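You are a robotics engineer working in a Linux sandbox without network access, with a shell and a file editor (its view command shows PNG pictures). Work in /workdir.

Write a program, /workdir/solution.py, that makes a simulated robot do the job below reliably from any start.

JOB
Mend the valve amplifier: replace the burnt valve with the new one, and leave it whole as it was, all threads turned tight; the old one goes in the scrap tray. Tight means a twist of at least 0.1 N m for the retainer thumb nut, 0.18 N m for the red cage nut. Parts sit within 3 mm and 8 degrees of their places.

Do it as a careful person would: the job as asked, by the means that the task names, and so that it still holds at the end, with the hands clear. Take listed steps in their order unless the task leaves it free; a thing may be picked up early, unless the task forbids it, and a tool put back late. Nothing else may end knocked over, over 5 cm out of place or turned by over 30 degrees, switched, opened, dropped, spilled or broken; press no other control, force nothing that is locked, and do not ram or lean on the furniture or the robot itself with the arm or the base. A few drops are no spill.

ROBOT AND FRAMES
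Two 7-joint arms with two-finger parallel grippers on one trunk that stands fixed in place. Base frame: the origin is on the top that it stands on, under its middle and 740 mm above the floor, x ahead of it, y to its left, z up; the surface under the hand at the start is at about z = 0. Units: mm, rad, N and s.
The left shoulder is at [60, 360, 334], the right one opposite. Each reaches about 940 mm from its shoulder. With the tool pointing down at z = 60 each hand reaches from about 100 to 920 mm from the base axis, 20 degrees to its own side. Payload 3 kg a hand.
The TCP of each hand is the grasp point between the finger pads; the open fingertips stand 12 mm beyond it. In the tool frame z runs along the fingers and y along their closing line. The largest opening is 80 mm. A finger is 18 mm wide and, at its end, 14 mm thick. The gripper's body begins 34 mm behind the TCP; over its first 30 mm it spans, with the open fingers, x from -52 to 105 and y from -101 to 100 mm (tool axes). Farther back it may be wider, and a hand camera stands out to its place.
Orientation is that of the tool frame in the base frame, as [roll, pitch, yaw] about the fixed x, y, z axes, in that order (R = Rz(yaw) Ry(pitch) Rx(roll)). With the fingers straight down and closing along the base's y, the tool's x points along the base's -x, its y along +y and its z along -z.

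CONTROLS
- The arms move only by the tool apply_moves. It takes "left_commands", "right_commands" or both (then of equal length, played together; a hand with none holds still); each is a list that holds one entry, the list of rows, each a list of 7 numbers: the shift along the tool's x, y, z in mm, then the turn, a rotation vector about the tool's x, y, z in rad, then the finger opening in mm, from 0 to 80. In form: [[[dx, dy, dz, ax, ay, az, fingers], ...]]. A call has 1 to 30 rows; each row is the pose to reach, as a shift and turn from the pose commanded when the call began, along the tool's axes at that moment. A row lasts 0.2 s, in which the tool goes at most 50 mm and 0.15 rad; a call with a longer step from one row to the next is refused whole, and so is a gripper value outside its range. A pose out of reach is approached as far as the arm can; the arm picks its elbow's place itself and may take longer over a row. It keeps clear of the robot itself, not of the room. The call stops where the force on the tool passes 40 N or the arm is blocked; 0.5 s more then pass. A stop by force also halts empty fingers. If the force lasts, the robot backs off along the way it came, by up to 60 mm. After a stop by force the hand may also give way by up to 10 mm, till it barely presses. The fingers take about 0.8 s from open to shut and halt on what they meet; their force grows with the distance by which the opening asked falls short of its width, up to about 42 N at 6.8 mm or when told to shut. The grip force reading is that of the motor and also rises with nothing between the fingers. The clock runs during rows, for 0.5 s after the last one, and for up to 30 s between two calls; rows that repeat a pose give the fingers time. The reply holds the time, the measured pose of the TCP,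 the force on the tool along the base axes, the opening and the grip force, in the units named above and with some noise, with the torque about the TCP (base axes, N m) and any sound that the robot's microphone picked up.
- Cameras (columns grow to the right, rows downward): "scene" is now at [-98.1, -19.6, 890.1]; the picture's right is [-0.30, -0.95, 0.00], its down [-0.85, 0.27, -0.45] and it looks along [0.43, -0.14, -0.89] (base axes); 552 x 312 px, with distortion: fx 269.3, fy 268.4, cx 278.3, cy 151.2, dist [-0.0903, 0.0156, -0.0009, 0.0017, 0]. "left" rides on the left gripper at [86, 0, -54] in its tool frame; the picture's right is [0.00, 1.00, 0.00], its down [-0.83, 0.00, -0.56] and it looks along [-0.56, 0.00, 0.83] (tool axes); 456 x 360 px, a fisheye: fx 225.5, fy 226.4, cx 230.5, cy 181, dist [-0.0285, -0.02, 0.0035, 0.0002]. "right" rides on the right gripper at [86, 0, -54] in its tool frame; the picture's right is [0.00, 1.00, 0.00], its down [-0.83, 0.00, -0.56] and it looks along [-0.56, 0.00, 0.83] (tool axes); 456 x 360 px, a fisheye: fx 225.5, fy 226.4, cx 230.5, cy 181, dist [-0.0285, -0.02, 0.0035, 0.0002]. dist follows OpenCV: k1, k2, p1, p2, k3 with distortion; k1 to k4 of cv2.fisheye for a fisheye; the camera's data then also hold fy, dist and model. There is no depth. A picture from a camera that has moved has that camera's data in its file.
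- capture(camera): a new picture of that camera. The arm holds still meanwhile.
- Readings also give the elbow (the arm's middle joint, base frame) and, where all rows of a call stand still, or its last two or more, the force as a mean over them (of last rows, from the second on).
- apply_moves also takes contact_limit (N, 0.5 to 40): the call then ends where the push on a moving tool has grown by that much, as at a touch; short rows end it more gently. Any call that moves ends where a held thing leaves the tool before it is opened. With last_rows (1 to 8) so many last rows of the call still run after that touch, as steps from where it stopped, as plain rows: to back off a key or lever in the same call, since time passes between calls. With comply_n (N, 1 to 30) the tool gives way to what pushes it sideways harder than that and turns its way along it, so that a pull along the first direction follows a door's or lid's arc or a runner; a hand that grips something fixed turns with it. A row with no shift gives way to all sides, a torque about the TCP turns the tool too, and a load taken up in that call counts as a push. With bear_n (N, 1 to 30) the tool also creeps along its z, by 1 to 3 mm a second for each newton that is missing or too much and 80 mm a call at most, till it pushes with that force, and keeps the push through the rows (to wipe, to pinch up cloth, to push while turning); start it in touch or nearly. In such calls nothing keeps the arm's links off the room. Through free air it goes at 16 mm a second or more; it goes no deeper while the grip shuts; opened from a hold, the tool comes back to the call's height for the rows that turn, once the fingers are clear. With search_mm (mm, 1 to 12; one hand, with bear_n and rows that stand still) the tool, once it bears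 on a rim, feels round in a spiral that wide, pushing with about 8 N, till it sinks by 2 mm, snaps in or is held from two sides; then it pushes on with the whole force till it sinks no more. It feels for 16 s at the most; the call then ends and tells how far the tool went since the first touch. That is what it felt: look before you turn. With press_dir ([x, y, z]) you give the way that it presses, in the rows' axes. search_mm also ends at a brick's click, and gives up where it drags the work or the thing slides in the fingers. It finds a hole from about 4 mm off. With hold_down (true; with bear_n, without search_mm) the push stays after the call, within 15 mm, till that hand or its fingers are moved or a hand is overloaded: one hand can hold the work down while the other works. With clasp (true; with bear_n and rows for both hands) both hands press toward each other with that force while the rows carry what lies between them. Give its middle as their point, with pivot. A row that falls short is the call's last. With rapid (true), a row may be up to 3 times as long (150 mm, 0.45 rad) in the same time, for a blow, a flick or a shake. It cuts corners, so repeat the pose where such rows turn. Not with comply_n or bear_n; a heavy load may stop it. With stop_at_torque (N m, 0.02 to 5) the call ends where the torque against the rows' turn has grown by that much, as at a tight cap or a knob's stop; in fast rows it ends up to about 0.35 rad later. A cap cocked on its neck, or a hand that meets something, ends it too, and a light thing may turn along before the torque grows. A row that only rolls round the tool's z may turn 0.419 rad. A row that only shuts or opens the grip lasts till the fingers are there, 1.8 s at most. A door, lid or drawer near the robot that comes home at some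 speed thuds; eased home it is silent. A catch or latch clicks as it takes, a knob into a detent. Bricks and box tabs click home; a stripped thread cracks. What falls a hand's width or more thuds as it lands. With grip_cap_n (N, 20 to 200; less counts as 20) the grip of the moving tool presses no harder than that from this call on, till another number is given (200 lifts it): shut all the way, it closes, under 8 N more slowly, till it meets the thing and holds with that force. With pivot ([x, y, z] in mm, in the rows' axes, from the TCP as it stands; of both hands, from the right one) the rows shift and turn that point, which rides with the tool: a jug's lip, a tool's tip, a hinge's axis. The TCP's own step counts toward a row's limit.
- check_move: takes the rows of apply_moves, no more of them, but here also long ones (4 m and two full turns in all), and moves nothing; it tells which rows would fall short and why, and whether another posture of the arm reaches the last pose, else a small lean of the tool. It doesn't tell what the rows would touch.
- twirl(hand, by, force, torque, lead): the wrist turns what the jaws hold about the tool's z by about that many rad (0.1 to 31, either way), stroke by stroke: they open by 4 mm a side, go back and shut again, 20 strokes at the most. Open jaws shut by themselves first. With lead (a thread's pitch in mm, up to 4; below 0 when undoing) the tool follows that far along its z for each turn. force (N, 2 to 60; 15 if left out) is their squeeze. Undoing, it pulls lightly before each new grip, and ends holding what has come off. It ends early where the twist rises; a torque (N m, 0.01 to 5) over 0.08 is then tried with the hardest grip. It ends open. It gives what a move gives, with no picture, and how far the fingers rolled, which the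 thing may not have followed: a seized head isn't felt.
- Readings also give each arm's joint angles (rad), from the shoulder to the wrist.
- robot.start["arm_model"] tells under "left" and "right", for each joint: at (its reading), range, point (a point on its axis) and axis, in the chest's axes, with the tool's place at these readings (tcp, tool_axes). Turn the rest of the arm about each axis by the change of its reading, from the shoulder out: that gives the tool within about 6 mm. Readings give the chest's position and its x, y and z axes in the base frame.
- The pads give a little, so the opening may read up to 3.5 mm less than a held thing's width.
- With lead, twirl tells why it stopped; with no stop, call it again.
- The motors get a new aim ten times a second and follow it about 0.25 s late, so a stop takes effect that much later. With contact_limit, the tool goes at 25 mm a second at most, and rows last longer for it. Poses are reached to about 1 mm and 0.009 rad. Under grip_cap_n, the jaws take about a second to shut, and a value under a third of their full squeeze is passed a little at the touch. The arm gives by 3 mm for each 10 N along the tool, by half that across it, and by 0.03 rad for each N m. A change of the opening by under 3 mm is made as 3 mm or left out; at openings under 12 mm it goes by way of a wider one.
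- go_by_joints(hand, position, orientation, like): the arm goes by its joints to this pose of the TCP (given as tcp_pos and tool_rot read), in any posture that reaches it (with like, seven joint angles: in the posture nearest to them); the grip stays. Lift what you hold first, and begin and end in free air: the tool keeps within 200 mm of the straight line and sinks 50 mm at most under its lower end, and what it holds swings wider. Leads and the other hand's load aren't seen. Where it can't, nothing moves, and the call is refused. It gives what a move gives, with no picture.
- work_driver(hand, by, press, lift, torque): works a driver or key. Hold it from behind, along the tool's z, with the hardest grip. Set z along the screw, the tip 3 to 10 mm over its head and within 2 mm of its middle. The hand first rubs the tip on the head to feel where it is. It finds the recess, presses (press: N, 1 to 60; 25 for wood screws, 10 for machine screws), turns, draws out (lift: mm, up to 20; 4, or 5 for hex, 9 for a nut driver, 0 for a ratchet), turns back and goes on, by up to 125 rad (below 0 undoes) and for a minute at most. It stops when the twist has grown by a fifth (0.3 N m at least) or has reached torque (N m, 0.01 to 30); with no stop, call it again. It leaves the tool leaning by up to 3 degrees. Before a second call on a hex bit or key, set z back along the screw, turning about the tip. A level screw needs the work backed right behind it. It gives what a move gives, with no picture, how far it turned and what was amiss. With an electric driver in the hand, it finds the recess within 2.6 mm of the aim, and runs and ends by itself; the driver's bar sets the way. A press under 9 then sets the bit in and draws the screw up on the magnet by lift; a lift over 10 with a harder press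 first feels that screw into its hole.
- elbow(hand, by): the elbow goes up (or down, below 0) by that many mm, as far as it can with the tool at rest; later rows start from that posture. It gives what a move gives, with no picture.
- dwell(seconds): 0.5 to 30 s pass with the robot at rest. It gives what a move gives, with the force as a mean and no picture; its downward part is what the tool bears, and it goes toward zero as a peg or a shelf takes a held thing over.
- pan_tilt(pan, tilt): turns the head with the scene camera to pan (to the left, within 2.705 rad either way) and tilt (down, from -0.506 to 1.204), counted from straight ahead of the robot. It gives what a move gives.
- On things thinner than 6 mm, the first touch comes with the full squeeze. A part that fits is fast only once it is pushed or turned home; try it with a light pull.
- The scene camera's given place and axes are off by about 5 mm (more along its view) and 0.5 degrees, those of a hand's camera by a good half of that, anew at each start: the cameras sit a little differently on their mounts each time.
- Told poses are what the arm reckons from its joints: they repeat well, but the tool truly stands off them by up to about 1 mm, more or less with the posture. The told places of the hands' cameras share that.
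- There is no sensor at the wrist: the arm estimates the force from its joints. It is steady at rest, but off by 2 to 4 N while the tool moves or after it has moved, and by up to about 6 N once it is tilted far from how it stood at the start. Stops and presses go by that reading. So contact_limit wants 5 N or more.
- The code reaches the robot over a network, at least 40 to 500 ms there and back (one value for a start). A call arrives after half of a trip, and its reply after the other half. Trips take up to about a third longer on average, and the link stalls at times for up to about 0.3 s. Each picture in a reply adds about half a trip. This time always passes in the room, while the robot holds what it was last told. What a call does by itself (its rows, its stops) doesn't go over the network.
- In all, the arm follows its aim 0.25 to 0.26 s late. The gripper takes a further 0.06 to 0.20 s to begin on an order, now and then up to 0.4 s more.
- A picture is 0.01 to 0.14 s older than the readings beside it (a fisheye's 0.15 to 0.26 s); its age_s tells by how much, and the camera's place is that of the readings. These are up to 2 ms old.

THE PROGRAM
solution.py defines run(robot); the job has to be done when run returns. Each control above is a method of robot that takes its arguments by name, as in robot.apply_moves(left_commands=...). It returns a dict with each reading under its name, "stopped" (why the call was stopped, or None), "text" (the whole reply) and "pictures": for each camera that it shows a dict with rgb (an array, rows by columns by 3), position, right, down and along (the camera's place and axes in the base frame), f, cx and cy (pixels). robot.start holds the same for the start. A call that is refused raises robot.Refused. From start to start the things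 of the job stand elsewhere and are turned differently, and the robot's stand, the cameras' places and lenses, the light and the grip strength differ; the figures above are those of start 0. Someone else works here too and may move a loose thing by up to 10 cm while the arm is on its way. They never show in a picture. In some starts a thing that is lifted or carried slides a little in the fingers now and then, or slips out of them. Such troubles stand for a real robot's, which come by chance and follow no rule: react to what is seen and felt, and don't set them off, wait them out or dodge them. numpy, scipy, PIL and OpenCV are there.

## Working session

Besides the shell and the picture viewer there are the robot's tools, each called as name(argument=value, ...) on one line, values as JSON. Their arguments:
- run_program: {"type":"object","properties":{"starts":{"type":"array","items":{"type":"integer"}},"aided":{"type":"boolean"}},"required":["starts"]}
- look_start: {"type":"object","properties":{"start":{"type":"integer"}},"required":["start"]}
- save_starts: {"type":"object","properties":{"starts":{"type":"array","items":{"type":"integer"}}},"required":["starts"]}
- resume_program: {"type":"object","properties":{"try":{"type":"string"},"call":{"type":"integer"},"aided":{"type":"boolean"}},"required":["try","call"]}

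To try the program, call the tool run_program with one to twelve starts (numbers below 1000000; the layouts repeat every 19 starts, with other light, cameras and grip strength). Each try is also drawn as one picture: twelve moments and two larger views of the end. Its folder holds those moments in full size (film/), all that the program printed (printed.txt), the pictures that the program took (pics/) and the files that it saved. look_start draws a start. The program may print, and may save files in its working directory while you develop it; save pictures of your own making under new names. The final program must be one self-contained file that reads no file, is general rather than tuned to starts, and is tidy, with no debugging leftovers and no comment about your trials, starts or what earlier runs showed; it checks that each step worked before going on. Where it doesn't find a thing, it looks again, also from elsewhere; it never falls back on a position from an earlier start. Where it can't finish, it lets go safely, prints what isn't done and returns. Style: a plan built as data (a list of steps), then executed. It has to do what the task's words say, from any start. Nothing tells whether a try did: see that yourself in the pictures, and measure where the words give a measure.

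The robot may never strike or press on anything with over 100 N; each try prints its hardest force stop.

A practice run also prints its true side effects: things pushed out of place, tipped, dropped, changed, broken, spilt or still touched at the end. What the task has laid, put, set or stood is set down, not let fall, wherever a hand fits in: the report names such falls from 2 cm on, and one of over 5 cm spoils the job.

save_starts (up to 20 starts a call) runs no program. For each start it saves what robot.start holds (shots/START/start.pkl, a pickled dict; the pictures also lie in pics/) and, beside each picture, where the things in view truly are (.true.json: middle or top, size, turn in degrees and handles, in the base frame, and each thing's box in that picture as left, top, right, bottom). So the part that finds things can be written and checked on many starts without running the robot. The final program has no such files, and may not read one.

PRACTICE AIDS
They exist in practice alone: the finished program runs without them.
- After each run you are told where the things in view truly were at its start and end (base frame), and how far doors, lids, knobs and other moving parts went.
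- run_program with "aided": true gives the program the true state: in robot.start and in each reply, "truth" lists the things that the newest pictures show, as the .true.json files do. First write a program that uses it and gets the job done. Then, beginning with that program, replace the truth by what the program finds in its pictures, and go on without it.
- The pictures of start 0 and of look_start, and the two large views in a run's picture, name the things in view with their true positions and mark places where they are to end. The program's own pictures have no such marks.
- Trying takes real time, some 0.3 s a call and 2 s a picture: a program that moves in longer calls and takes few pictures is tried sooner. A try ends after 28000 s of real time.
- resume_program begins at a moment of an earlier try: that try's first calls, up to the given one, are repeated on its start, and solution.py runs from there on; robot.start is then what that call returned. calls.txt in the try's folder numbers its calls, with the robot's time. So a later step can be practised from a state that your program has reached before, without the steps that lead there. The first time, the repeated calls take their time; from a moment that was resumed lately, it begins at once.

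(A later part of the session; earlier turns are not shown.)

```bash
cd /workdir && cat src/d_things.py
```

```text
# ---------------------------------------------------------------- the things of the job

# The amplifier's frame: under the post, x toward its back, y to its left.
CHASSIS = np.vstack([solid(*block) for block in (
    ((-43, 130), (-126, 121), 52), ((-57, -43), (-6, 16), 44), ((-57, -43), (49, 71), 44),      # box, knobs
    ((-4, 4), (-4, 4), 174), ((-4, 4), (-38, -30), 152), ((-4, 4), (-100, -92), 152),           # post, studs
    ((-12, 12), (28, 90), 105), ((-20, 20), (-110, -106), 58), ((-20, 20), (106, 110), 58),     # cans, ridges
    ((86, 115), (-85, -30), 96), ((78, 122), (-78, -37), 88),                                   # coils
    ((85, 115), (31, 103), 109), ((76, 124), (40, 94), 99))])
IN_SOCKET = columns(placed(circle(16), 0, -65, 0)[0][::6], 135)
FITTED = {"cage": solid((-28, 28), (-113, 113), 162), "retainer": solid((-18, 18), (-106, -24), 145, 135),
          "burnt valve": IN_SOCKET, "new valve": IN_SOCKET}
SOCKET, SOCKET_GRIP = -65.0, 122.0

# A valve, along its axis from the tips of its pins.
VALVE_MIDDLE, BASE_GRIP, TOP_GRIP = 42.5, 22.0, 69.0
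GLASS, BASE, RIB = 28.0, 31.5, 16.2


@dataclass
class Aspect:
    """One of the ways in which a loose thing can lie, as it looks from above."""

    outline: np.ndarray
    height: float           # of the outline over the ground
    middle: float           # the height at which the fingers take it
    span: float             # the yaws up to this one look different
    rightings: tuple = ()   # unless it is upright: the grips that tip it on toward that
    handicap: float = 0.0   # the lead that it needs over another aspect


@dataclass
class Sighting:
    score: float
    position: np.ndarray
    yaw: float
    aspect: Aspect

    @property
    def ground(self):
        return self.position[2] - self.aspect.height


@dataclass(eq=False)
class Part:
    """A piece that comes off the amplifier and goes back. Heights are those of the TCP that holds it."""

    name: str
    seat: float             # its place, to the left of the post
    seated: float           # the height there
    standing: float         # the height when it stands on the table
    top: float              # its top, counted from the TCP
    size: tuple             # its length and the width that the fingers take
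    gap: float              # the opening that passes it
    parking: tuple          # a handy place on the table, in the amplifier's frame, and the hand's yaw there
    aspects: list           # upright first
    least_score: float

    def __post_init__(self):
        self.lying = None   # (its top, the yaw of a hand that takes it) while it is off the amplifier
        self.astray = False     # whether it may be anywhere and lie in any way

    @property
    def fitted(self):
        return not self.lying

    @property
    def height(self):
        return self.standing + self.top

    @property
    def underside(self):
        return plate(-self.size[0] / 2, self.size[0] / 2, 0, self.size[1] / 2, self.standing)

    def cues(self, chart):
        return {}

    def body(self, top, yaw):
        length, width = vec(*self.size) / 2
        return solid((-length, length), (-width, width), top[2]) @ turn(UP * yaw).T + level(top, 0)


class Cover(Part):
    grip_places = ((0, 0), (20, 0), (-20, 0))       # how far along it, and how far above its middle

    def sightings(self, view, around, reach, yaw, doubt):
        yaws = yaw + np.linspace(-doubt, doubt, 1 + 2 * math.ceil(doubt / rad(2)))
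        score, position, yaw = match_outline([view], self.aspects[0].outline, around, reach, yaws, 0.6)
        return [(position, yaw)] if score > self.least_score else []

    def hand_yaws(self, yaw):
        return [yaw, yaw + math.pi]


@dataclass(eq=False)
class Nut(Part):
    radius: float
    tint: object            # a function that tells how much a colour is like the nut's
    colour: np.ndarray
    pitch: float
    tight: float            # the twist that is asked for
    lowest: float = 0.0     # the height that keeps the turning fingers off what lies below
    sweep: tuple = None     # the hand's yaws that keep them off the post

    THREAD, COLLAR = 6 * TURN, 4.2
    grip_places = ((0, 0), (0, 10), (0, 12.5))

    def __post_init__(self):
        super().__post_init__()
        self.undone = 0.0   # how far it has been turned out

    @property
    def on_thread(self):
        return self.seated + self.pitch * np.clip(self.undone, 0, self.THREAD + math.pi) / TURN

    def spots(self, chart):
        """How much of the nut's colour each place has, and how much more than its surroundings."""
        tint = self.tint(chart.rgb)
        core = blur(tint, 0.5 * self.radius / chart.cell)
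        return core, core - blur(tint, 1.5 * self.radius / chart.cell)

    def cues(self, chart):
        core, spots = self.spots(chart)
        return {0: np.clip(np.minimum(2 * spots, core), 0, 0.25) + np.clip(4 * (core - 0.06), -0.25, 0)}

    def sightings(self, view, around, reach, yaw=0.0, doubt=None):
        chart = Chart(view, around, reach + 2 * self.radius, 0.6 if reach < 40 else 1.2)
        (core, spots), found = self.spots(chart), []
        for guess in peaks(chart, spots, self.radius, 5):
            if apart(guess, around) < reach + self.radius and chart.lookup(core, guess[None])[0] > 0.15:
                side_in_view = self.height * level(guess - view.eye, 0) / (view.eye - guess)[2]
                middle, sound = fit_disc(view, guess + 0.4 * side_in_view, self.radius, self.colour)
                if sound > 0.6:
                    found.append((middle, yaw))
        return sorted(found, key=lambda sighting: apart(sighting[0], around))

    def shows_collar(self, view, rim):
        """Whether a slanted view shows the dark bore above the rim, as it is when the nut lies upside down."""
        patch = placed(circle(0.8), 0, 0, 0)[0]
        shades = view.sample(rim + patch + UP * vec(0, self.COLLAR)[:, None, None]).mean((1, 2)) + 20
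        return shades[1] < 0.75 * shades[0]

    def hand_yaws(self, yaw):
        return [yaw + rad(angle) for angle in (0, 30, -30, 60, -60, 90, -90, 180)]


@dataclass(eq=False)
class Valve:
    name: str
    fitted: bool
    lying: tuple = None     # (its middle, the heading from pins to top) once it is known to lie somewhere

    size, height, least_score = (85, 32), 15.0, 0.7
    aspects = [Aspect(np.vstack([lengthwise(-29, -8, 16, 16), lengthwise(-4, 28, 14.5), lengthwise(-41, -33, 2, 5, 8),
                                 crosswise(14, -30, -4, 28), circle(14.5, 28, span=1.5)]), height, height, TURN)]

    def cues(self, chart):
        """Glinting pins, a dark base with a thin red rib, and a darkish glass."""
        grey, red = np.log(chart.rgb.mean(-1) + 20), redness(blur(chart.rgb, 0.8 / chart.cell))
        glint, round_about = np.maximum(grey - chart.blur(grey, 3), 0), chart.blur(grey, 35)
        rib = cv2.dilate(red - np.maximum(chart.blur(red, 6), 0), disc(19 / chart.cell))
        return {-35: 2 * np.minimum(chart.blur(glint, 4), 0.06),
                -18: 0.5 * np.clip(round_about - chart.blur(grey, 5), -0.3, 0.3) + 1.2 * np.clip(rib - 0.03, 0, 0.12),
                20: 0.6 * np.clip(round_about - chart.blur(grey, 10), -0.3, 0.15)}

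    def frame(self):
        """The tips of its pins as it lies, and its axes: along it, across it and down."""
        middle, angle = self.lying
        axes = lying_axes(angle) @ turn(vec(0, -0.04, 0))
        return middle - VALVE_MIDDLE * axes[:, 0], axes


def lying_axes(yaw):
    return turn(UP * yaw) @ np.diag([1.0, -1.0, -1.0])


@dataclass
class SideGrip:
    """A way to take a lying thing: that far along it, the TCP that far short of its axis."""

    along: float
    side: int               # 1: the camera toward the thing's top
    pitch: float = 0.0      # the fingers slant toward its foot
    lean: float = 0.0       # the hand leans round its axis
    short: float = 0.0
    gap: float = 36.0       # the opening on the way in
    width: float = GLASS    # of what is then between the fingers
    spin: float = 0.0       # a round thing can be taken from any side
    tip: float = 0.0        # how far the hand is to raise the thing's top before it sets it down
    aside: float = 0.0      # the hand stands off to one side, and a finger rakes the thing toward it

    def pose(self, origin, axes):
        axes = axes @ turn(UP * self.spin) @ turn(vec(self.lean, 0, 0))
        return (origin + axes @ vec(self.along, self.aside, -self.short),
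                axes @ turn(vec(0, -self.pitch, 0)) @ np.diag([self.side, self.side, 1]))

    @property
    def bite(self):
        """The share of a round thing's width that lies between the ends of the fingers."""
        above_axis = self.short - TIP * math.cos(self.pitch) - 9 * abs(math.sin(self.pitch))
        return math.sqrt(1 - min(1, max(0, 2 * above_axis / self.width)) ** 2)


def fitting(grips, frame, ground, obstacles, least_gap):
    """Those of the grips that leave the hand room, raised off the ground as needed, the handiest first."""
    obstacles, rated = obstacles[obstacles[:, 2] > ground + 4], []
    obstacles = obstacles[apart(obstacles, frame[0]) < 320]
    for grip in grips:
        position, axes = grip.pose(*frame)
        most, lowest = max(10.5, grip.short), position[2] + (hand_points(grip.gap) @ axes[2]).min()
        grip.short += max(0, ground + 2.2 - lowest) / math.cos(grip.lean)
        if grip.short <= most:
            gap = clearance(*grip.pose(*frame), grip.gap, obstacles)
            awkward = 6 * abs(grip.lean) + 3 * abs(grip.pitch) + 0.02 * abs(grip.along - grips[0].along)
            if gap >= least_gap:
                rated.append((min(gap, 8) - awkward - 0.3 * grip.short, grip))
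    return [grip for _, grip in sorted(rated, key=lambda pair: -pair[0])]


def valve_grips(valve, obstacles, places, shorts, least_gap):
    grips = [SideGrip(along, side, rad(pitch), rad(lean), short, *((36, GLASS) if along > VALVE_MIDDLE else (40, BASE)))
             for along, side, pitch, lean, short in itertools.product(
                 places, (1, -1), (0, 15, -15, 30), (0, 8, -8, 15, -15, 22, -22, 30, -30), shorts)]
    return fitting(grips, valve.frame(), valve.lying[0][2] - valve.height, obstacles, least_gap)


def onward_grips(part, aspect):
    """The grips that tip a part on toward upright, or that take it from above once it is."""
    return [replace(grip, spin=spin, gap=part.gap, width=part.size[1]) for grip in aspect.rightings or [SideGrip(0, 1)]
            for spin in np.arange(0, TURN, aspect.span or rad(20))]


def plain_grips(part, aspect):
    """The grips that only move a part. A nut that has fallen over can also be taken by its ends."""
    spins = (0, 12, -12) if aspect.span else range(0, 180, 15)
    grips = [SideGrip(along, side, rad(pitch), rad(lean), short, part.gap, part.size[1], rad(spin))
             for (along, short), spin, side, pitch, lean in itertools.product(
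                 part.grip_places, spins, (-1, 1), (0, 25, -25, 12, -12, 38, -38, 50, -50), (0, 10, -10, 20, -20))]
    return grips + [replace(grip, spin=grip.spin + rad(90), width=part.height) for grip in grips if aspect.span == TURN]


def raking_grips(part, aspect):
    return [replace(grip, aside=aside, gap=grip.width + 2 * abs(aside) + 10) for grip in plain_grips(part, aspect)
            for aside in (-26, -13, 13, 26) if not grip.lean and grip.width + 2 * abs(aside) < 71]


def ways_out(valve, obstacles):
    """Shifts along the table that bring a hemmed-in valve toward the open, the best first."""
    pins, axes = valve.frame()
    obstacles = obstacles[(obstacles[:, 2] > pins[2] - 11) & (apart(obstacles, pins) < 320)]
    low, rated = obstacles[obstacles[:, 2] < pins[2] + 15], []

    def valve_gap(shift):
        return off_line(low, pins + shift + 14 * axes[:, 0], pins + shift + 71 * axes[:, 0]).min(initial=50)

    for angle, distance in itertools.product(np.arange(0, TURN, rad(22.5)), (15, 28, 45, 70)):
        shift = distance * heading(valve.lying[1] + angle)
        gaps = [valve_gap(stage) for stage in np.linspace(0, shift, 6)]
        if min(gaps) > min(gaps[0], 20) - 1:
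            room = max(clearance(*SideGrip(along, side, 0, rad(lean), 2).pose(pins + shift, axes), 36, obstacles)
                       for along, side, lean in itertools.product((52, 63), (1, -1), (0, 10, -10)))
            rated.append((min(room, 10) + 0.5 * min(gaps[1], 22) + 0.1 * min(gaps[-1], 35) - 0.04 * distance, shift))
    return [shift for _, shift in sorted(rated, key=lambda pair: -pair[0])]


def drags(valve, obstacles):
    """Pinches high up on a valve, each with a shift that the hand has room to draw it by, the best first."""
    pins, axes = valve.frame()
    pinches = valve_grips(valve, obstacles, (23, 50, 64), (0, 10, 14, 17, 19.5, 22.5, 24), 1.5)
    pinches = sorted((pinch for pinch in pinches if pinch.bite > 0.8), key=lambda pinch: -min(pinch.bite, 0.92))
    obstacles = obstacles[(obstacles[:, 2] > pins[2] - 11) & (apart(obstacles, pins) < 320)]
    for shift, pinch in itertools.product(ways_out(valve, obstacles), pinches):
        if all(clearance(*pinch.pose(pins + stage, axes), pinch.gap, obstacles) > 1
               for stage in np.linspace(shift, shift / 5, 5)):
            yield pinch, shift


NUT_RIGHTINGS = SideGrip(0, 1, rad(25), tip=rad(75)), SideGrip(0, -1, rad(50), tip=rad(75))


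def nut_aspects(radius, head, collar, bore=None):
    """A knurled head on a short collar: on end, on its side, and leaning on the rims of both."""
    rings, neck = (radius, bore, bore) if bore else (radius,), -head / 2 - Nut.COLLAR
    flank = np.vstack([lengthwise(-head / 2, head / 2, radius, radius), lengthwise(neck, -head / 2 - 1, collar),
                       crosswise(radius - 1, head / 2), crosswise(collar - 1, neck),
                       [row for row in crosswise(radius - 1, -head / 2) if abs(row[1]) > collar]])
    lean = math.atan2(Nut.COLLAR, radius - collar)
    sin, cos = math.sin(lean), math.cos(lean)
    slanted = np.vstack([circle(radius, -head / 2 * sin, math.pi / 2, math.pi, cos),
                         *(circle(ring, head / 2 * sin, squash=cos) for ring in rings)])
    straightenings = [SideGrip(0, side, rad(pitch), tip=lean) for side, pitch in ((1, 0), (1, 20), (-1, 20), (-1, 38))]
    return [Aspect(np.vstack([circle(ring) for ring in rings]), head / 2 - neck, -neck, 0),
            Aspect(flank, radius, radius, TURN, NUT_RIGHTINGS),
            Aspect(slanted, collar * sin + (head / 2 - neck) * cos, collar * sin - neck * cos, TURN, straightenings)]


def make_parts():
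    thumb_nut = dict(seated=153.5, standing=18.0, top=-4.5, size=(18, 17), gap=28, least_score=0.45,
                     aspects=nut_aspects(9.1, 9.3, 4.5, 2.2), radius=9.1, tint=brassiness,
                     colour=vec(0.5, 0.5, -1), pitch=0.8, tight=0.1, lowest=157.7)
    cage = np.vstack([lengthwise(-110, 110, 27), slots(range(26, 99, 9)), *[crosswise(25, -112, 112)] * 2,
                      *[circle(3.3), slots((17, 107), rad(90))] * 3])
    retainer = np.vstack([lengthwise(-33, 33, 18), crosswise(10, -41, 41), circle(11.6), circle(3, -31), circle(3, 31)])
    on_its_lugs = Aspect(retainer, 10, 8, math.pi, (SideGrip(20, 1, tip=math.pi),), 0.06)
    parts = [
        Cover("cage", 0, 145.0, 93.0, 16.0, (224, 54), 72, (235, 555, 0), [Aspect(cage, 109, 93, math.pi)], 0.22),
        Cover("retainer", SOCKET, 148.3, 14.3, -11.3, (82, 36), 48, (205, 385, rad(-90)),
              [Aspect(retainer, 3, 8, math.pi), on_its_lugs], 0.42),
        Nut("red cage nut", 0, 175.5, 14.8, 2.5, (28, 26.5), 38, (130, 475, rad(-90)),
            nut_aspects(13.45, 13.1, 7), 0.5, radius=13.45, tint=redness, colour=vec(1, -0.5, -0.5),
            pitch=1.0, tight=0.18),
        Nut("outer thumb nut", -96, parking=(143, 385, rad(-90)), **thumb_nut),
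        Nut("inner thumb nut", -34, parking=(267, 385, rad(-90)), sweep=(rad(-146), rad(-34)), **thumb_nut)]
    return {part.name: part for part in parts}


def brassiness(rgb):
    return yellowness(rgb) - 0.3


def red_spots(view):
    """Places in a wide picture that look like the red nut on top of the dark cage."""
    chart = Chart(view, vec(420, 0, 175), 480, 3.0)
    red, grey = redness(chart.rgb), np.log(chart.rgb.mean(-1) + 20)
    spots = blur(red, 2.5) - blur(np.maximum(red, 0), 8) - 0.15 * (chart.blur(grey, 30) - chart.blur(grey, 150))
    return peaks(chart, np.where(chart.seen & (blur(red, 2) > 0.05), spots, -1).astype(np.float32), 40, 3)


def calibrate(pictures, nut, guess):
    """How the camera truly sits on the hand, and where the nut is, from several views of the nut."""
    mount, top = np.zeros(6), guess
    for _ in range(2):
        sighted = []
        for picture in pictures:
            view = View(picture, mount)
            for middle, _ in nut.sightings(view, top, 20)[:1]:
                mm_per_pixel = np.linalg.norm(middle - view.eye) / picture["f"]
                sighted.append((picture, view.project(middle), mm_per_pixel))
        if len(sighted) < 4:
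            raise Trouble("the red nut is not seen well enough")

        def misfit(x):
            misses = [(View(picture, x[:6]).project(level(x[6:], top[2])) - pixel) * scale
                      for picture, pixel, scale in sighted]
            return np.concatenate([x[:3] / 2.5, x[3:6] / 0.006, np.ravel(misses) / 0.15])

        fit = least_squares(misfit, [*mount, *top[:2]], x_scale=[1, 1, 1, 0.003, 0.003, 0.003, 1, 1],
                            loss="soft_l1", f_scale=2.5)
        mount, top = fit.x[:6], level(fit.x[6:], top[2])
    if np.median(np.abs(fit.fun[6:])) > 3:
        raise Trouble("the views of the red nut disagree")
    return mount, top


def find_tray(view, around, reach):
    """The middle of the yellow tray and the points of its rim."""
    chart = Chart(view, level(around, 30), reach + 90, 2.0)
    for points in blobs(chart, chart.seen & (yellowness(blur(chart.rgb, 1)) > 0.38)):
        middle, sides, _ = box = cv2.minAreaRect(points[:, :2].astype(np.float32))
        if 100 < min(sides) < 135 and 120 < max(sides) < 155 and len(points) * 4 > 0.6 * np.prod(sides):
            corners = cv2.boxPoints(box)
            rim = np.linspace(corners, np.roll(corners, 1, 0), 18).reshape(-1, 2)
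            return level(middle, 4), columns(np.column_stack([rim, np.zeros(len(rim))]), 31)
    return None


def find_loose(thing, views, around, reach, grounds, shunned):
    """The best sighting of a thing that lies in any way on any of the grounds, and not below a shunned point."""
    def cues(charts):
        chart, each = charts[0], [thing.cues(chart) for chart in charts]
        bonuses = {along: np.median([layers[along] for layers in each], axis=0) for along in each[0]}
        taken = np.zeros(chart.seen.shape, np.uint8)
        above = shunned[shunned[:, 2] > chart.middle[2] + 12]
        for x, y in np.round((above - chart.middle)[:, :2] / chart.cell + chart.half).astype(int):
            cv2.circle(taken, (int(x), int(y)), math.ceil(7 / chart.cell), 1, -1)
        bonuses[0] = bonuses.get(0, 0) - np.median([~chart.seen for chart in charts], axis=0) - taken
        return bonuses

    found = []
    for aspect, ground in itertools.product(thing.aspects, grounds):
        size = extent(aspect.outline)
        cell = max(0.4, min(0.7, size / 30)) if reach < 40 else max(1.2, size / 40)
        yaws = np.linspace(0, aspect.span, max(1, round(aspect.span * size / cell / 3)), endpoint=False)
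        found.append(Sighting(*match_outline(views, aspect.outline, level(around, ground + aspect.height),
                                             reach, yaws, cell, cues), aspect))
    return max(found, key=lambda seen: seen.score - seen.aspect.handicap)


def find_mark(view, foot):
    """The heading of the red rib on an upright valve's base, if it is in view. The base's sides tell its middle."""
    facing, heights = angle_of(view.eye - foot), UP * np.arange(17, 31)[:, None, None]
    across, steps, shifts = heading(facing + rad(90)), np.linspace(-20, 20, 161), np.linspace(-3.5, 3.5, 71)
    shade = np.log(view.sample(foot + steps[:, None] * across + heights)[..., 1:].mean(-1) + 20)
    slope = np.abs(np.gradient(np.median(shade, axis=0)))
    sides = sum(np.sqrt(np.interp(shifts + side, steps, slope) + 0.002) for side in (16, -16))
    foot = foot + across * middle_of_peak(shifts, sides, 0.85)
    sines = np.linspace(-0.98, 0.98, 60)
    ring = RIB * np.array([heading(facing + angle) for angle in np.arcsin(sines)])
    red = np.median(redness(view.sample(foot + ring + heights)), axis=0)
    return facing + math.asin(middle_of_peak(sines, red, 0.6)) if red.max() > 0.14 else None


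def against_mat(chart):
    """How much brighter and how much warmer than the mat each cell of a chart is."""
    if not chart.seen.any():
        raise Trouble("the camera does not get to see the table")
    logs = np.log(blur(chart.rgb, 0.7) + 15)
    bright, warm = logs.mean(-1), logs[..., 0] - logs[..., 2]
    mat = chart.seen & (warm < np.percentile(warm[chart.seen], 45))
    return bright - np.median(bright[mat]), warm - np.median(warm[mat])


def wooden_things(view, around):
    """Points on the blocks and boards that lie round a place. Things may stand on a board."""
    chart = Chart(view, level(around, 20), 170, 1.5)
    _, warm = against_mat(chart)
    wood = cv2.morphologyEx((chart.seen & (warm > 0.2)).astype(np.uint8), cv2.MORPH_OPEN, np.ones((7, 7), np.uint8))
    rim = (wood > cv2.erode(wood, np.ones((3, 3), np.uint8))) & (np.indices(wood.shape).sum(0) % 2 == 0)
    sparse = (np.indices(wood.shape) % 6 == 0).all(0)
    boards = np.zeros_like(wood)
    for contour in cv2.findContours(wood, cv2.RETR_EXTERNAL, cv2.CHAIN_APPROX_SIMPLE)[0]:
        if max(cv2.minAreaRect(contour)[1]) * chart.cell > 130:
            cv2.fillConvexPoly(boards, cv2.convexHull(contour), 1)
    laden = cv2.erode(boards, disc(12)) > 0
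    return np.vstack([columns(chart.points[rim | (wood > 0) & sparse], 21), columns(chart.points[laden & sparse], 49)])


def pale_things(view, around):
    """Places on the table where something pale stands, such as a leaflet."""
    chart = Chart(view, level(around, 0), 330, 3.0)
    bright, warm = against_mat(chart)
    pale = (chart.seen & (bright + 2 * np.minimum(warm, 0.08) > 0.42) & (warm < 0.3)).astype(np.uint8)
    pale = cv2.morphologyEx(pale, cv2.MORPH_OPEN, np.ones((3, 3), np.uint8))
    return chart.points[(pale > 0) & (np.indices(pale.shape) % 4 == 0).all(0)]


def free_room(view, around):
    """A chart of the table, and on it the distance to the nearest place that is not bare mat, lit or shaded."""
    chart = Chart(view, level(around, 0), 260, 2.5)
    bright, warm = against_mat(chart)
    plain = chart.seen & (-1.1 < bright) & (bright < 0.45) & (np.abs(warm) < 0.2)
    return chart, cv2.distanceTransform(plain.astype(np.uint8), cv2.DIST_L2, 3) * chart.cell
```

```bash
cd /workdir && cat src/c_room.py; cat dev/spy.py; cat dev/x7.py dev/x7a.py; cat dev/lg.sh; cat dev/vy.py
```

```text
# ---------------------------------------------------------------- room for the hand

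def solid(x_range, y_range, top, bottom=2):
    """Points on the sides and the top of a block."""
    xs, ys = (np.linspace(*span, 2 + int((span[1] - span[0]) / 8)) for span in (x_range, y_range))
    points = np.stack(np.meshgrid(xs, ys, np.linspace(bottom, top, 2 + int(top / 12))), -1).reshape(-1, 3)
    return points[np.isin(points[:, 0], x_range) | np.isin(points[:, 1], y_range) | (points[:, 2] == top)]


def columns(points, top, lean=np.zeros(3)):
    """Points on upright or leaning lines that rise from the table at the given places."""
    heights = np.linspace(2, top, 2 + int(top / 15))
    return (points * vec(1, 1, 0) + heights[:, None, None] * (UP + lean)).reshape(-1, 3)


def hand_blocks(opening):
    """The hand in its own axes: x from, x to, |y| from, |y| to, and how far along z each part reaches."""
    half = opening / 2
    return np.array([(-10.5, 10.5, half, half + 14, TIP), (-10.5, 10.5, half, half + 20, -8),
                     (-12, 12, half, half + 26, -15), (-21, 21, 0, 102, -34), (-52, 0, 0, 22, -38),
                     (72, 115, 0, 16, -45), (0, 72, 0, 16, -58), (-50, 50, 0, 50, -105),
                     (-30, 30, 0, 92, -108), (-70, 70, 0, 70, -200), (-70, 70, 0, 70, -340)])


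def plate(x_from, x_to, y_from, y_to, z):
    """Points on a rectangle across the tool's z and on its mirror image."""
    xs, ys = (np.linspace(low, high, 2 + int((high - low) / 30)) for low, high in ((x_from, x_to), (y_from, y_to)))
    return np.array([(x, sign * y, z) for x in xs for y in ys for sign in (1, -1)])


@functools.lru_cache
def hand_points(opening):
    return np.vstack([plate(*block) for block in hand_blocks(opening)])


def clearance(position, axes, opening, obstacles):
    """The least gap between the obstacles' points and the hand on its way in along the fingers."""
    x, y, z = ((obstacles - position) @ axes).T
    y, blocks = np.abs(y), hand_blocks(opening)[:, :, None]
    gaps = np.stack([np.maximum(blocks[:, 0] - x, x - blocks[:, 1]),
                     np.maximum(blocks[:, 2] - y, y - blocks[:, 3]), z - blocks[:, 4]])
    return np.linalg.norm(np.maximum(gaps, 0), axis=0).min(initial=50.0)


class Terrain:
    """The heights of what stands on the table, on a grid of centimetres and widened by three of them."""

    def __init__(self, points):
        heights = np.full((240, 240), 30, np.float32)
        np.maximum.at(heights, self.cells(points), points[:, 2])
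        self.heights = cv2.dilate(heights, disc(3))

    @staticmethod
    def cells(points):
        return tuple(np.clip(np.round(points[:, :2] / 10).astype(int) + 120, 0, 239).T)

    def floor(self, shape, position, axes):
        """The least height of the TCP at which a shape that rides with the tool passes well above it all."""
        offsets = shape @ axes.T
        return (self.heights[self.cells(position + offsets)] - offsets[:, 2]).max() + 18


# ---- development only
_SEEN = set()
import re as _re, os as _os, pickle as _pickle, time as _time, sys as _sys, traceback as _tb
_run, _print, _JOB, _TRUTH = run, print, [None], {}
_LOG = open('log.txt', 'w', buffering=1)
def note(*a): _print(*a, file=_LOG)
def print(*a): note('##', *a); _print(*a)
def _where():
    f, names = _sys._getframe(2), []
    while f:
        n = f.f_code.co_name
        if f.f_code.co_filename == _run.__code__.co_filename and n not in ("_keep_state", "play", 'follow', 'run', 'attempt', 'view', 'picture', 'call', '<genexpr>', '<lambda>', 'go'): names.append(n)
        f = f.f_back
    return '.'.join(names[::-1])
def _tell(things):
    return [(t['name'].replace('retainer thumb ', '').replace('valve ', ''), [round(c, 1) for c in t['centre']], round(t['yaw']), t['tilt']) for t in things or [] if 'yaw' in t and 'centre' in t and t['name'] in ('valve cage', 'new valve', 'burnt valve', 'red cage nut', 'retainer thumb nut', 'valve retainer', 'valve holding block', 'valve amplifier', 'leaflet')]
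class Spy:
    def __init__(s, robot): s.r, s.start, s.Refused, s.n, s.t = robot, robot.start, robot.Refused, 0, 0
    def __getattr__(s, name):
        def call(**kw):
            w = _where(); s.n += 1
            try: r = getattr(s.r, name)(**kw)
            except s.Refused as e: note(s.n, w, name, 'REFUSED', e); raise
            if name == 'capture':
                pic = r['pictures'][kw['camera']]; J = _JOB[0]
                for t in r.get('truth') or []: _TRUTH[t['name']] = t
                _pickle.dump({'pic': pic, 'truth': r.get('truth'), 'mount': J.mount, 'where': w, 'post': J.post, 'yaw': J.yaw, 'tcp': J.left.pos, 'axes': J.left.axes}, open('c%04d.pkl' % s.n, 'wb'))
                note(s.n, w, 'PIC', kw['camera'], np.round(pic['position']).tolist()); note('      TRUE', _tell(r.get('truth')))
            elif name == 'check_move':
                if 'short' in r['text']: note(s.n, w, 'CHECK', r['text'][:160])
            else:
                h = 'right' if 'right_commands' in kw or kw.get('hand') == 'right' else 'left'
                ax = Rotation.from_euler('xyz', r[h + '_tool_rot']).as_matrix(); sw, yw = swing_and_yaw(ax)
                opt = {k: v for k, v in kw.items() if 'commands' not in k and k not in ('position', 'orientation', 'like', 'hand')}
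                note(s.n, 't%.0f' % r['t'], w, h[0].upper(), r[h + '_tcp_pos'], 'yaw %.0f tilt %.0f' % (math.degrees(yw), math.degrees(np.linalg.norm(sw))), 'F', r[h + '_force'], 'Tz', r[h + '_wrist_torque'][2], 'w', r[h + '_grip_width'], r[h + '_grasp_force'], 'q', [round(q, 1) for q in r[h + '_joint angles']], 'ez%.0f' % r[h + '_elbow'][2], opt or '', ('STOP ' + r['stopped'][:110]) if r['stopped'] else '', ('HEARD ' + str(r['heard'])) if r.get('heard') else '')
                extra = [l for l in r['text'].splitlines() if l.strip() and not _re.match(r'^(t|left_[a-z_ ]+|right_[a-z_ ]+|chest [a-z]+|head pan, tilt): ', l)]
                key = _re.sub(r'[-0-9.]+', '#', ' '.join(extra))[:120]
                if key not in _SEEN: _SEEN.add(key); note('      TEXT', ' | '.join(extra)[:400])
            return r
        return call
def _watch(owner, name, show):
    inner = getattr(owner, name) if owner else globals()[name]
    def outer(*a, **k):
        out = inner(*a, **k); note('   >', name, show(out, *a)); return out
    setattr(owner, name, outer) if owner else globals().__setitem__(name, outer)
_r = lambda v: None if v is None else np.round(v, 1).tolist()
_watch(None, 'calibrate', lambda o, *a: (_r(o[0][:3]), _r(np.degrees(o[0][3:]) * 10), _r(o[1])))
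_watch(None, 'find_loose', lambda o, t, v, ar, reach, *a: (t.name, reach, round(o.score, 2), _r(o.position), round(math.degrees(o.yaw)), 'aspect', [a is o.aspect for a in t.aspects].index(True), 'ground', _r(o.ground)))
_watch(Cover, 'sightings', lambda o, s, *a: (s.name, [(_r(p), _r(math.degrees(y))) for p, y in o]))
_watch(Nut, 'sightings', lambda o, s, *a: (s.name, [_r(p) for p, _ in o]))
_watch(None, 'find_tray', lambda o, *a: o and _r(o[0]))
_watch(None, 'find_mark', lambda o, *a: None if o is None else round(math.degrees(o)))
_watch(Hand, 'twirl', lambda o, *a: o)
_watch(Job, 'approach', lambda _, s, f, o: (o.along, o.side, round(math.degrees(o.pitch)), round(math.degrees(o.lean)), round(o.short, 1), round(math.degrees(o.spin))))
_watch(Job, 'square_up', lambda o, s: (_r(s.post), _r(math.degrees(s.yaw))))
_watch(Nut, 'shows_collar', lambda o, *a: o)
_watch(Job, 'skew_in_socket', lambda o, *a: round(math.degrees(o), 1))
_attempt = Job.attempt
def _keep_state(self, step, *names):
    ok = _attempt(self, step, *names)
    state = {k: v for k, v in self.__dict__.items() if k in ('mount', 'post', 'yaw', 'tray', 'tray_rim', 'leaflets', 'room')}
    state['table'] = self.table and self.table.__dict__
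    state['things'] = {t.name: {k: v for k, v in t.__dict__.items() if k in ('lying', 'astray', 'undone', 'fitted')} for t in (*self.parts.values(), self.burnt, self.new)}
    _pickle.dump(state, open('s%04d.pkl' % self.robot.n, 'wb')); note('STEP', self.robot.n, step.__name__, *names, ok)
    return ok
Job.attempt = _keep_state
def restore(self, path):
    state = _pickle.load(open(path, 'rb')); things, table = state.pop('things'), state.pop('table')
    self.__dict__.update(state); self.table = Chart.__new__(Chart); self.table.__dict__.update(table)
    for t in (*self.parts.values(), self.burnt, self.new): t.__dict__.update(things[t.name])
    for h in (self.left, self.right): h.opening = min(80.0, float(h.read('grip_width')))
def run(robot):
    init = Job.__init__
    def keep(self, r): init(self, r); _JOB[0] = self
    Job.__init__ = keep
    if 'prepare' in globals(): prepare()
    t0 = _time.time()
    try: _run(Spy(robot))
    except Exception: note(_tb.format_exc()); _print('CRASH', _tb.format_exc()[-300:])
    note('real', round(_time.time() - t0))
import random
TN={'retainer':'valve retainer','outer thumb nut':'retainer thumb nut','inner thumb nut':'retainer thumb nut','red cage nut':'red cage nut','cage':'valve cage'}
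def truth_of(self,part):
    r=self.robot.capture(camera='left')
    others=[o.lying[0] for o in self.parts.values() if o is not part and o.lying and o.size==part.size]
    T=[t for t in r.get('truth') or [] if t['name']==TN[part.name] and all(apart(vec(*t['centre']),o)>6 for o in others)]
    return [(_r(t['centre']),t['tilt'],round(t['yaw'])) for t in T]
def let_fall(self,rows,part):
    hand=self.left
    for r in rows[-3:]: r[6]=part.size[1]+14
    hand.carried_width=None; hand.play(rows); hand.fingers(0)
    raise Trouble('TEST drop')
def tip_drop(self,name,tilt,height):
    part=self.parts[name]; hand=self.left
    self.locate(part)
    if part.name in _DONE: return
    self.take(part); _DONE.add(part.name)
    axes=pointing_down(hand.yaw,rad(tilt))
    hand.go(level(hand.aim,height),axes)
    let_fall(self,[[0,0,0,0,0,0,0.] for _ in range(3)],part)
def way_drop(self,name,share):
    part=self.parts[name]; hand=self.left
    self.locate(part)
    if part.name in _DONE: return
    self.take(part); _DONE.add(part.name)
    goal=self.at(0,part.seat,part.seated); axes=pointing_down(self.yaw-rad(90))
    route=self.routes(level(goal,max(goal[2]+22,self.floor()(goal,axes))),axes)[0]
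    n=max(1,int(share*(len(route)-3)))
    route=route[:n+3]
    if len(route)>30: hand.follow(route[:-20]); route=route[-20:]
    let_fall(self,[hand.row_to(*p) for p in route],part)
_DONE=set(); _DEAD=set()
def trial(self,kind,name,*args):
    if name in _DEAD or not self.parts[name].lying: return
    _DONE.clear(); n0=self.robot.n
    note('TRIAL',kind.__name__,name,args)
    _LIMIT[0]=n0+230
    try: ok=_attempt(self,kind,name,*args)
    except Enough:
        ok=False; _LIMIT[0]=1e9; self.free_hands()
    _LIMIT[0]=1e9
    part=self.parts[name]
    if ok and part.lying: self.overlook(part.lying[0],260)
    print('RESULT',kind.__name__,name,args,ok,'calls',n0,self.robot.n,'believed',part.lying and _r(part.lying[0]),'true',truth_of(self,part))
    if not ok: _DEAD.add(name)
def resume(self,path):
    restore(self,path); self.right.swing_to(*self.RIGHT_REST)
class Enough(Exception): pass
_LIMIT=[1e9]; _view=Bench.view
def _limited(self):
    if self.robot.n>_LIMIT[0]: raise Enough()
    return _view(self)
Bench.view=_limited
def upset(self,name):
    part=self.parts[name]
    if name not in _DONE:
        _DONE.add(name); part.astray=True
        seen=self.seek(part,self.round_about(part),self.GROUNDS)
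        seen.aspect=part.aspects[1] if name=='retainer' else replace(seen.aspect,rightings=NUT_RIGHTINGS)
        self.set_down_anew(part,seen)
    self.locate(part)
PLAN[:]=[('resume',resume,'/workdir/runs/031_start39/s0283.pkl'),
 ('t',trial,upset,'retainer'),('t',trial,upset,'inner thumb nut'),('t',trial,upset,'red cage nut')]
#!/bin/bash
# lg.sh run from to : compact log between call numbers
awk -v a=$2 -v b=$3 '{ if ($1 ~ /^[0-9]+$/) n=$1+0; if (n>=a && n<=b) print }' /workdir/runs/$1/log.txt | grep -v "^      TRUE" | sed -e 's/np.float64//; s/\.move\.travel/.mv/; s/overlook/ov/; s/fit_new_valve/fnv/; s/scrap_burnt_valve/sbv/; s/locate_valve/lv/; s/valve_guesses/vg/; s/can_move.reaches CHECK left hand would fall short/CHK/; s/STOP stopped in /STOP /; s/(left hand): //; s/the force on the tool changed by as much as was asked.*/touch/; s/; the commanded pose.*//; s/{.contact_limit.: \([0-9]*\)}/CL\1/; s/{.grip_cap_n.: \([0-9]*\)}/cap\1/; s/{.stop_at_torque.: 0.75}//; s/, / /g; s/ tilt 0 / /' | cut -c1-${4:-170}
import glob,re,ast,sys
for run in sorted(sum([glob.glob('runs/'+a+'_*') for a in sys.argv[1:]],[])):
    L=open(run+'/log.txt').read().splitlines(); out=[]; snapped=False; last=None; ys=[]
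    for i,l in enumerate(L):
        if l.startswith('      TRUE'):
            T=ast.literal_eval(l[11:]); v=[t for t in T if t[0]=='new valve']
            if v and snapped and (not ys or ys[-1]!=v[0][2]): ys.append(v[0][2])
            if v: last=v[0]
        if '> find_mark' in l and 'None' not in l: out.append('mark %s(true %d)'%(l.split()[-1],(last[2]-90+180)%360-180))
        if 'fit_new_valve L' in l or 'fit_new_valve.lower_onto L' in l: out.append('y'+re.search(r'yaw (-?\d+)',l)[1])
        if 'HEARD snap' in l and 'fit_new' in l: snapped=True
    if snapped: print(run[5:],' '.join(out),'->',ys)
```

```bash
cd /workdir && grep STEP runs/038_start106/log.txt; dev/lg.sh 038_start106 249 300 230 | grep -v "roll_to\|turn_nut\|comes_up" | tail -50
```

```text
STEP 23 find_amplifier True
STEP 33 look_round True
STEP 82 undo red cage nut True
STEP 98 lift_off cage True
STEP 101 square_up True
STEP 152 undo outer thumb nut True
STEP 249 undo inner thumb nut True
STEP 265 lift_off retainer True
STEP 294 scrap_burnt_valve True
STEP 409 fit_new_valve True
STEP 436 put_back retainer True
STEP 500 do_up outer thumb nut True
STEP 600 do_up inner thumb nut True
STEP 603 square_up True
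STEP 627 put_back cage True
STEP 691 do_up red cage nut True
STEP 692 draw_back True
249 undo.locate.glance_at.ov PIC left [525.0 390.0 194.0]
   > sightings ('inner thumb nut' [[527.2 387.2 13.5]])
STEP 249 undo inner thumb nut True
251 t477 lift_off.move L [253.4 -103.5 195.1] yaw -90 F [-1.4 -0.9 0.6] Tz 0.08 w 47.9 0.0 q [-1.3 -0.1 2.5 2.4 0.1 0.7 -0.5] ez643   
252 t478 lift_off.close_on.settle L [253.8 -103.5 195.4] yaw -90 F [-0.1 0.7 0.2] Tz 0.0 w 47.9 0.1 q [-1.3 -0.1 2.5 2.4 0.1 0.7 -0.5] ez643   
253 t480 lift_off.close_on.settle L [254.4 -103.7 195.2] yaw -90 F [-0.5 1.2 -1.2] Tz -0.04 w 47.9 0.1 q [-1.3 -0.1 2.5 2.4 0.1 0.7 -0.5] ez643   
254 t484 lift_off.close_on.feel L [254.7 -104.1 148.4] yaw -90 F [-0.5 1.8 -0.4] Tz -0.09 w 47.9 0.2 q [-1.3 -0.2 2.5 2.4 0.2 0.6 -0.6] ez628 CL8  
255 t485 lift_off.close_on.grip.fingers L [254.5 -104.1 148.5] yaw -90 F [-1.0 1.4 -0.6] Tz -0.12 w 35.0 43.3 q [-1.3 -0.2 2.5 2.4 0.2 0.6 -0.6] ez628 cap200  
256 t487 lift_off.lift L [254.4 -103.9 188.3] yaw -90 F [-2.6 0.6 -1.6] Tz 0.01 w 35.0 43.9 q [-1.2 -0.1 2.4 2.4 0.1 0.7 -0.5] ez641   
258 t493 lift_off.park.move_to_first L [393.9 301.5 127.7] yaw 57 tilt 1 F [0.3 1.4 -2.2] Tz 0.11 w 35.0 44.6 q [-2.2 0.2 2.2 2.9 -0.5 0.4 1.5] ez653   
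259 t495 lift_off.park.move_to_first L [462.8 374.3 39.2] yaw 89 F [-0.2 -1.2 -1.0] Tz 0.13 w 35.0 44.2 q [-2.3 -0.4 2.5 2.6 1.0 0.3 0.8] ez595   
260 t498 lift_off.park.feel L [463.3 374.3 14.9] yaw 89 F [0.7 1.1 0.8] Tz -0.04 w 35.0 43.8 q [-2.3 -0.6 2.5 2.5 1.2 0.4 0.7] ez569 CL8 STOP row 11 touch
261 t499 lift_off.park.release.fingers L [463.3 374.3 14.8] yaw 89 F [1.1 0.8 0.0] Tz -0.04 w 48.1 0.0 q [-2.3 -0.6 2.5 2.5 1.2 0.4 0.7] ez569   
262 t500 lift_off.park.release.back_off L [463.2 374.3 28.4] yaw 89 F [-0.2 0.3 -0.6] Tz 0.01 w 48.1 0.0 q [-2.2 -0.5 2.4 2.6 1.1 0.4 0.7] ez579   
264 t503 lift_off.locate.glance_at.ov.move_to_first L [463.4 443.7 147.4] yaw 89 tilt 15 F [-2.0 -1.4 -2.2] Tz -0.14 w 48.1 0.0 q [-1.7 -0.1 1.5 2.6 0.5 0.7 0.9] ez650   
265 lift_off.locate.glance_at.ov PIC left [463.0 374.0 223.0]
   > sightings ('retainer' [([462.8 371.8 3.0] 90.9)])
STEP 265 lift_off retainer True
267 t510 sbv.pull_out.move L [256.2 -104.8 175.3] yaw -52 F [0.2 1.2 -0.4] Tz -0.15 w 42.1 0.1 q [-0.6 -0.5 1.8 2.3 0.7 0.8 -0.3] ez595   
268 t511 sbv.pull_out.close_on.settle L [256.4 -104.7 175.4] yaw -52 F [-0.9 0.1 -0.5] Tz -0.02 w 42.1 0.0 q [-0.6 -0.5 1.8 2.3 0.7 0.8 -0.3] ez595   
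269 t513 sbv.pull_out.close_on.settle L [255.0 -104.0 175.5] yaw -52 F [-1.6 -1.1 0.4] Tz 0.01 w 42.1 0.1 q [-0.6 -0.5 1.8 2.3 0.7 0.8 -0.3] ez596   
270 t514 sbv.pull_out.close_on.settle L [255.0 -103.6 174.5] yaw -52 F [-0.1 -1.5 -1.1] Tz 0.03 w 42.1 0.0 q [-0.6 -0.5 1.8 2.3 0.7 0.8 -0.3] ez596   
271 t518 sbv.pull_out.close_on.feel L [254.6 -103.8 122.3] yaw -52 F [-0.7 -1.5 1.4] Tz -0.21 w 42.1 0.0 q [-0.8 -0.6 2.0 2.3 0.9 0.7 -0.3] ez575 CL8  
272 t519 sbv.pull_out.close_on.grip.fingers L [254.4 -103.9 122.3] yaw -52 F [-0.9 -1.5 1.5] Tz -0.18 w 27.8 44.2 q [-0.8 -0.6 2.0 2.3 0.9 0.7 -0.3] ez575 cap200  
273 t521 sbv.pull_out.lift L [253.9 -103.7 157.1] yaw -52 F [-1.2 -0.6 0.0] Tz -0.23 w 27.8 43.6 q [-0.7 -0.6 1.9 2.3 0.8 0.8 -0.3] ez590   HEARD pop
      TEXT left joints allow a turn about the tool's z of: [3.84 -1.222] | heard: pop
275 t526 sbv.locate_tray.ov.move_to_first L [366.3 201.7 305.9] yaw -27 tilt 15 F [0.0 -0.3 -2.3] Tz 0.09 w 27.8 43.8 q [-0.4 -0.7 0.8 2.5 0.4 1.4 -0.4] ez618   
276 sbv.locate_tray.ov PIC left [305.0 232.0 380.0]
   > find_tray [306.4 232.6 4.0]
279 t533 sbv.lay_down.move L [310.0 249.3 95.8] yaw 70 tilt 54 F [-0.7 -0.7 -3.0] Tz -0.13 w 27.8 44.3 q [-0.7 0.1 0.7 2.9 1.0 1.0 0.3] ez643   
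280 t538 sbv.lay_down.feel L [311.0 249.6 48.5] yaw 70 tilt 54 F [-0.5 0.7 -0.5] Tz -0.07 w 27.8 43.6 q [-0.8 0.4 0.7 2.8 1.0 0.8 0.2] ez608 CL6 STOP row 20 touch
281 t539 sbv.lay_down.release.fingers L [311.0 249.6 48.4] yaw 70 tilt 54 F [-0.8 0.6 -2.2] Tz -0.07 w 43.9 0.2 q [-0.8 0.4 0.7 2.8 1.0 0.8 0.2] ez608   
282 t541 sbv.lay_down.release.back_off L [319.4 276.5 69.4] yaw 70 tilt 54 F [-0.4 0.2 -4.1] Tz -0.18 w 43.9 0.0 q [-0.8 0.2 0.7 2.8 0.9 0.9 0.3] ez624   
284 t547 sbv.locate_tray.ov.move_to_first L [367.8 201.2 305.7] yaw -27 tilt 15 F [-0.4 -0.6 -0.3] Tz -0.13 w 43.9 0.1 q [-0.4 -0.7 0.8 2.5 0.4 1.4 -0.4] ez619   
285 sbv.locate_tray.ov PIC left [306.0 233.0 380.0]
   > find_tray [306.3 232.3 4.0]
287 t551 sbv.lv.seek.examine.views_round.ov.move_to_first L [350.0 249.2 140.8] yaw -21 tilt 15 F [-1.6 0.3 -0.7] Tz -0.09 w 43.9 0.1 q [-0.6 -0.4 1.1 2.8 0.4 0.8 -0.3] ez644   
288 sbv.lv.seek.examine.views_round.ov PIC left [286.0 274.0 215.0]
290 t554 sbv.lv.seek.examine.views_round.ov.move_to_first L [341.1 149.7 140.2] yaw -37 tilt 15 F [0.1 0.6 0.1] Tz 0.01 w 43.9 0.0 q [-0.6 -0.2 1.3 2.7 0.3 0.8 -0.3] ez646   
291 sbv.lv.seek.examine.views_round.ov PIC left [286.0 191.0 215.0]
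293 t557 sbv.lv.seek.examine.views_round.ov.move_to_first L [367.1 200.8 140.5] yaw -27 tilt 15 F [-0.8 -1.4 -1.0] Tz -0.1 w 43.9 0.1 q [-0.7 -0.3 1.2 2.7 0.3 0.8 -0.2] ez647   
294 sbv.lv.seek.examine.views_round.ov PIC left [306.0 232.0 216.0]
   > find_loose ('burnt valve' 40 (0.85) [301.6 224.4 23.0] 70 'aspect' 0 'ground' 8.0)
   > find_loose ('burnt valve' 4 (0.85) [301.9 224.4 15.0] 69 'aspect' 0 'ground' 0.0)
STEP 294 sbv True
296 t565 fnv.pick_up.lv.seek.views_round.ov.move_to_first L [272.3 -223.8 310.3] yaw -70 tilt 15 F [-1.6 0.3 -0.3] Tz -0.03 w 43.9 0.0 q [-1.2 -0.6 2.2 1.5 0.4 1.6 -0.3] ez566   
297 fnv.pick_up.lv.seek.views_round.ov PIC left [249.0 -160.0 386.0]
299 t571 fnv.pick_up.lv.seek.views_round.ov.move_to_first L [226.3 -201.4 311.2] yaw 144 tilt 10 F [-0.8 0.6 -1.5] Tz -0.04 w 43.9 0.1 q [-1.1 -0.1 2.3 2.1 0.0 0.8 -2.5] ez645   
300 t573 fnv.pick_up.lv.seek.views_round.ov.move_to_first L [217.7 -197.9 310.9] yaw 117 tilt 15 F [0.6 1.3 -1.8] Tz -0.05 w 43.9 0.0 q [-1.0 -0.0 2.3 2.2 -0.1 0.7 -2.9] ez650   
```

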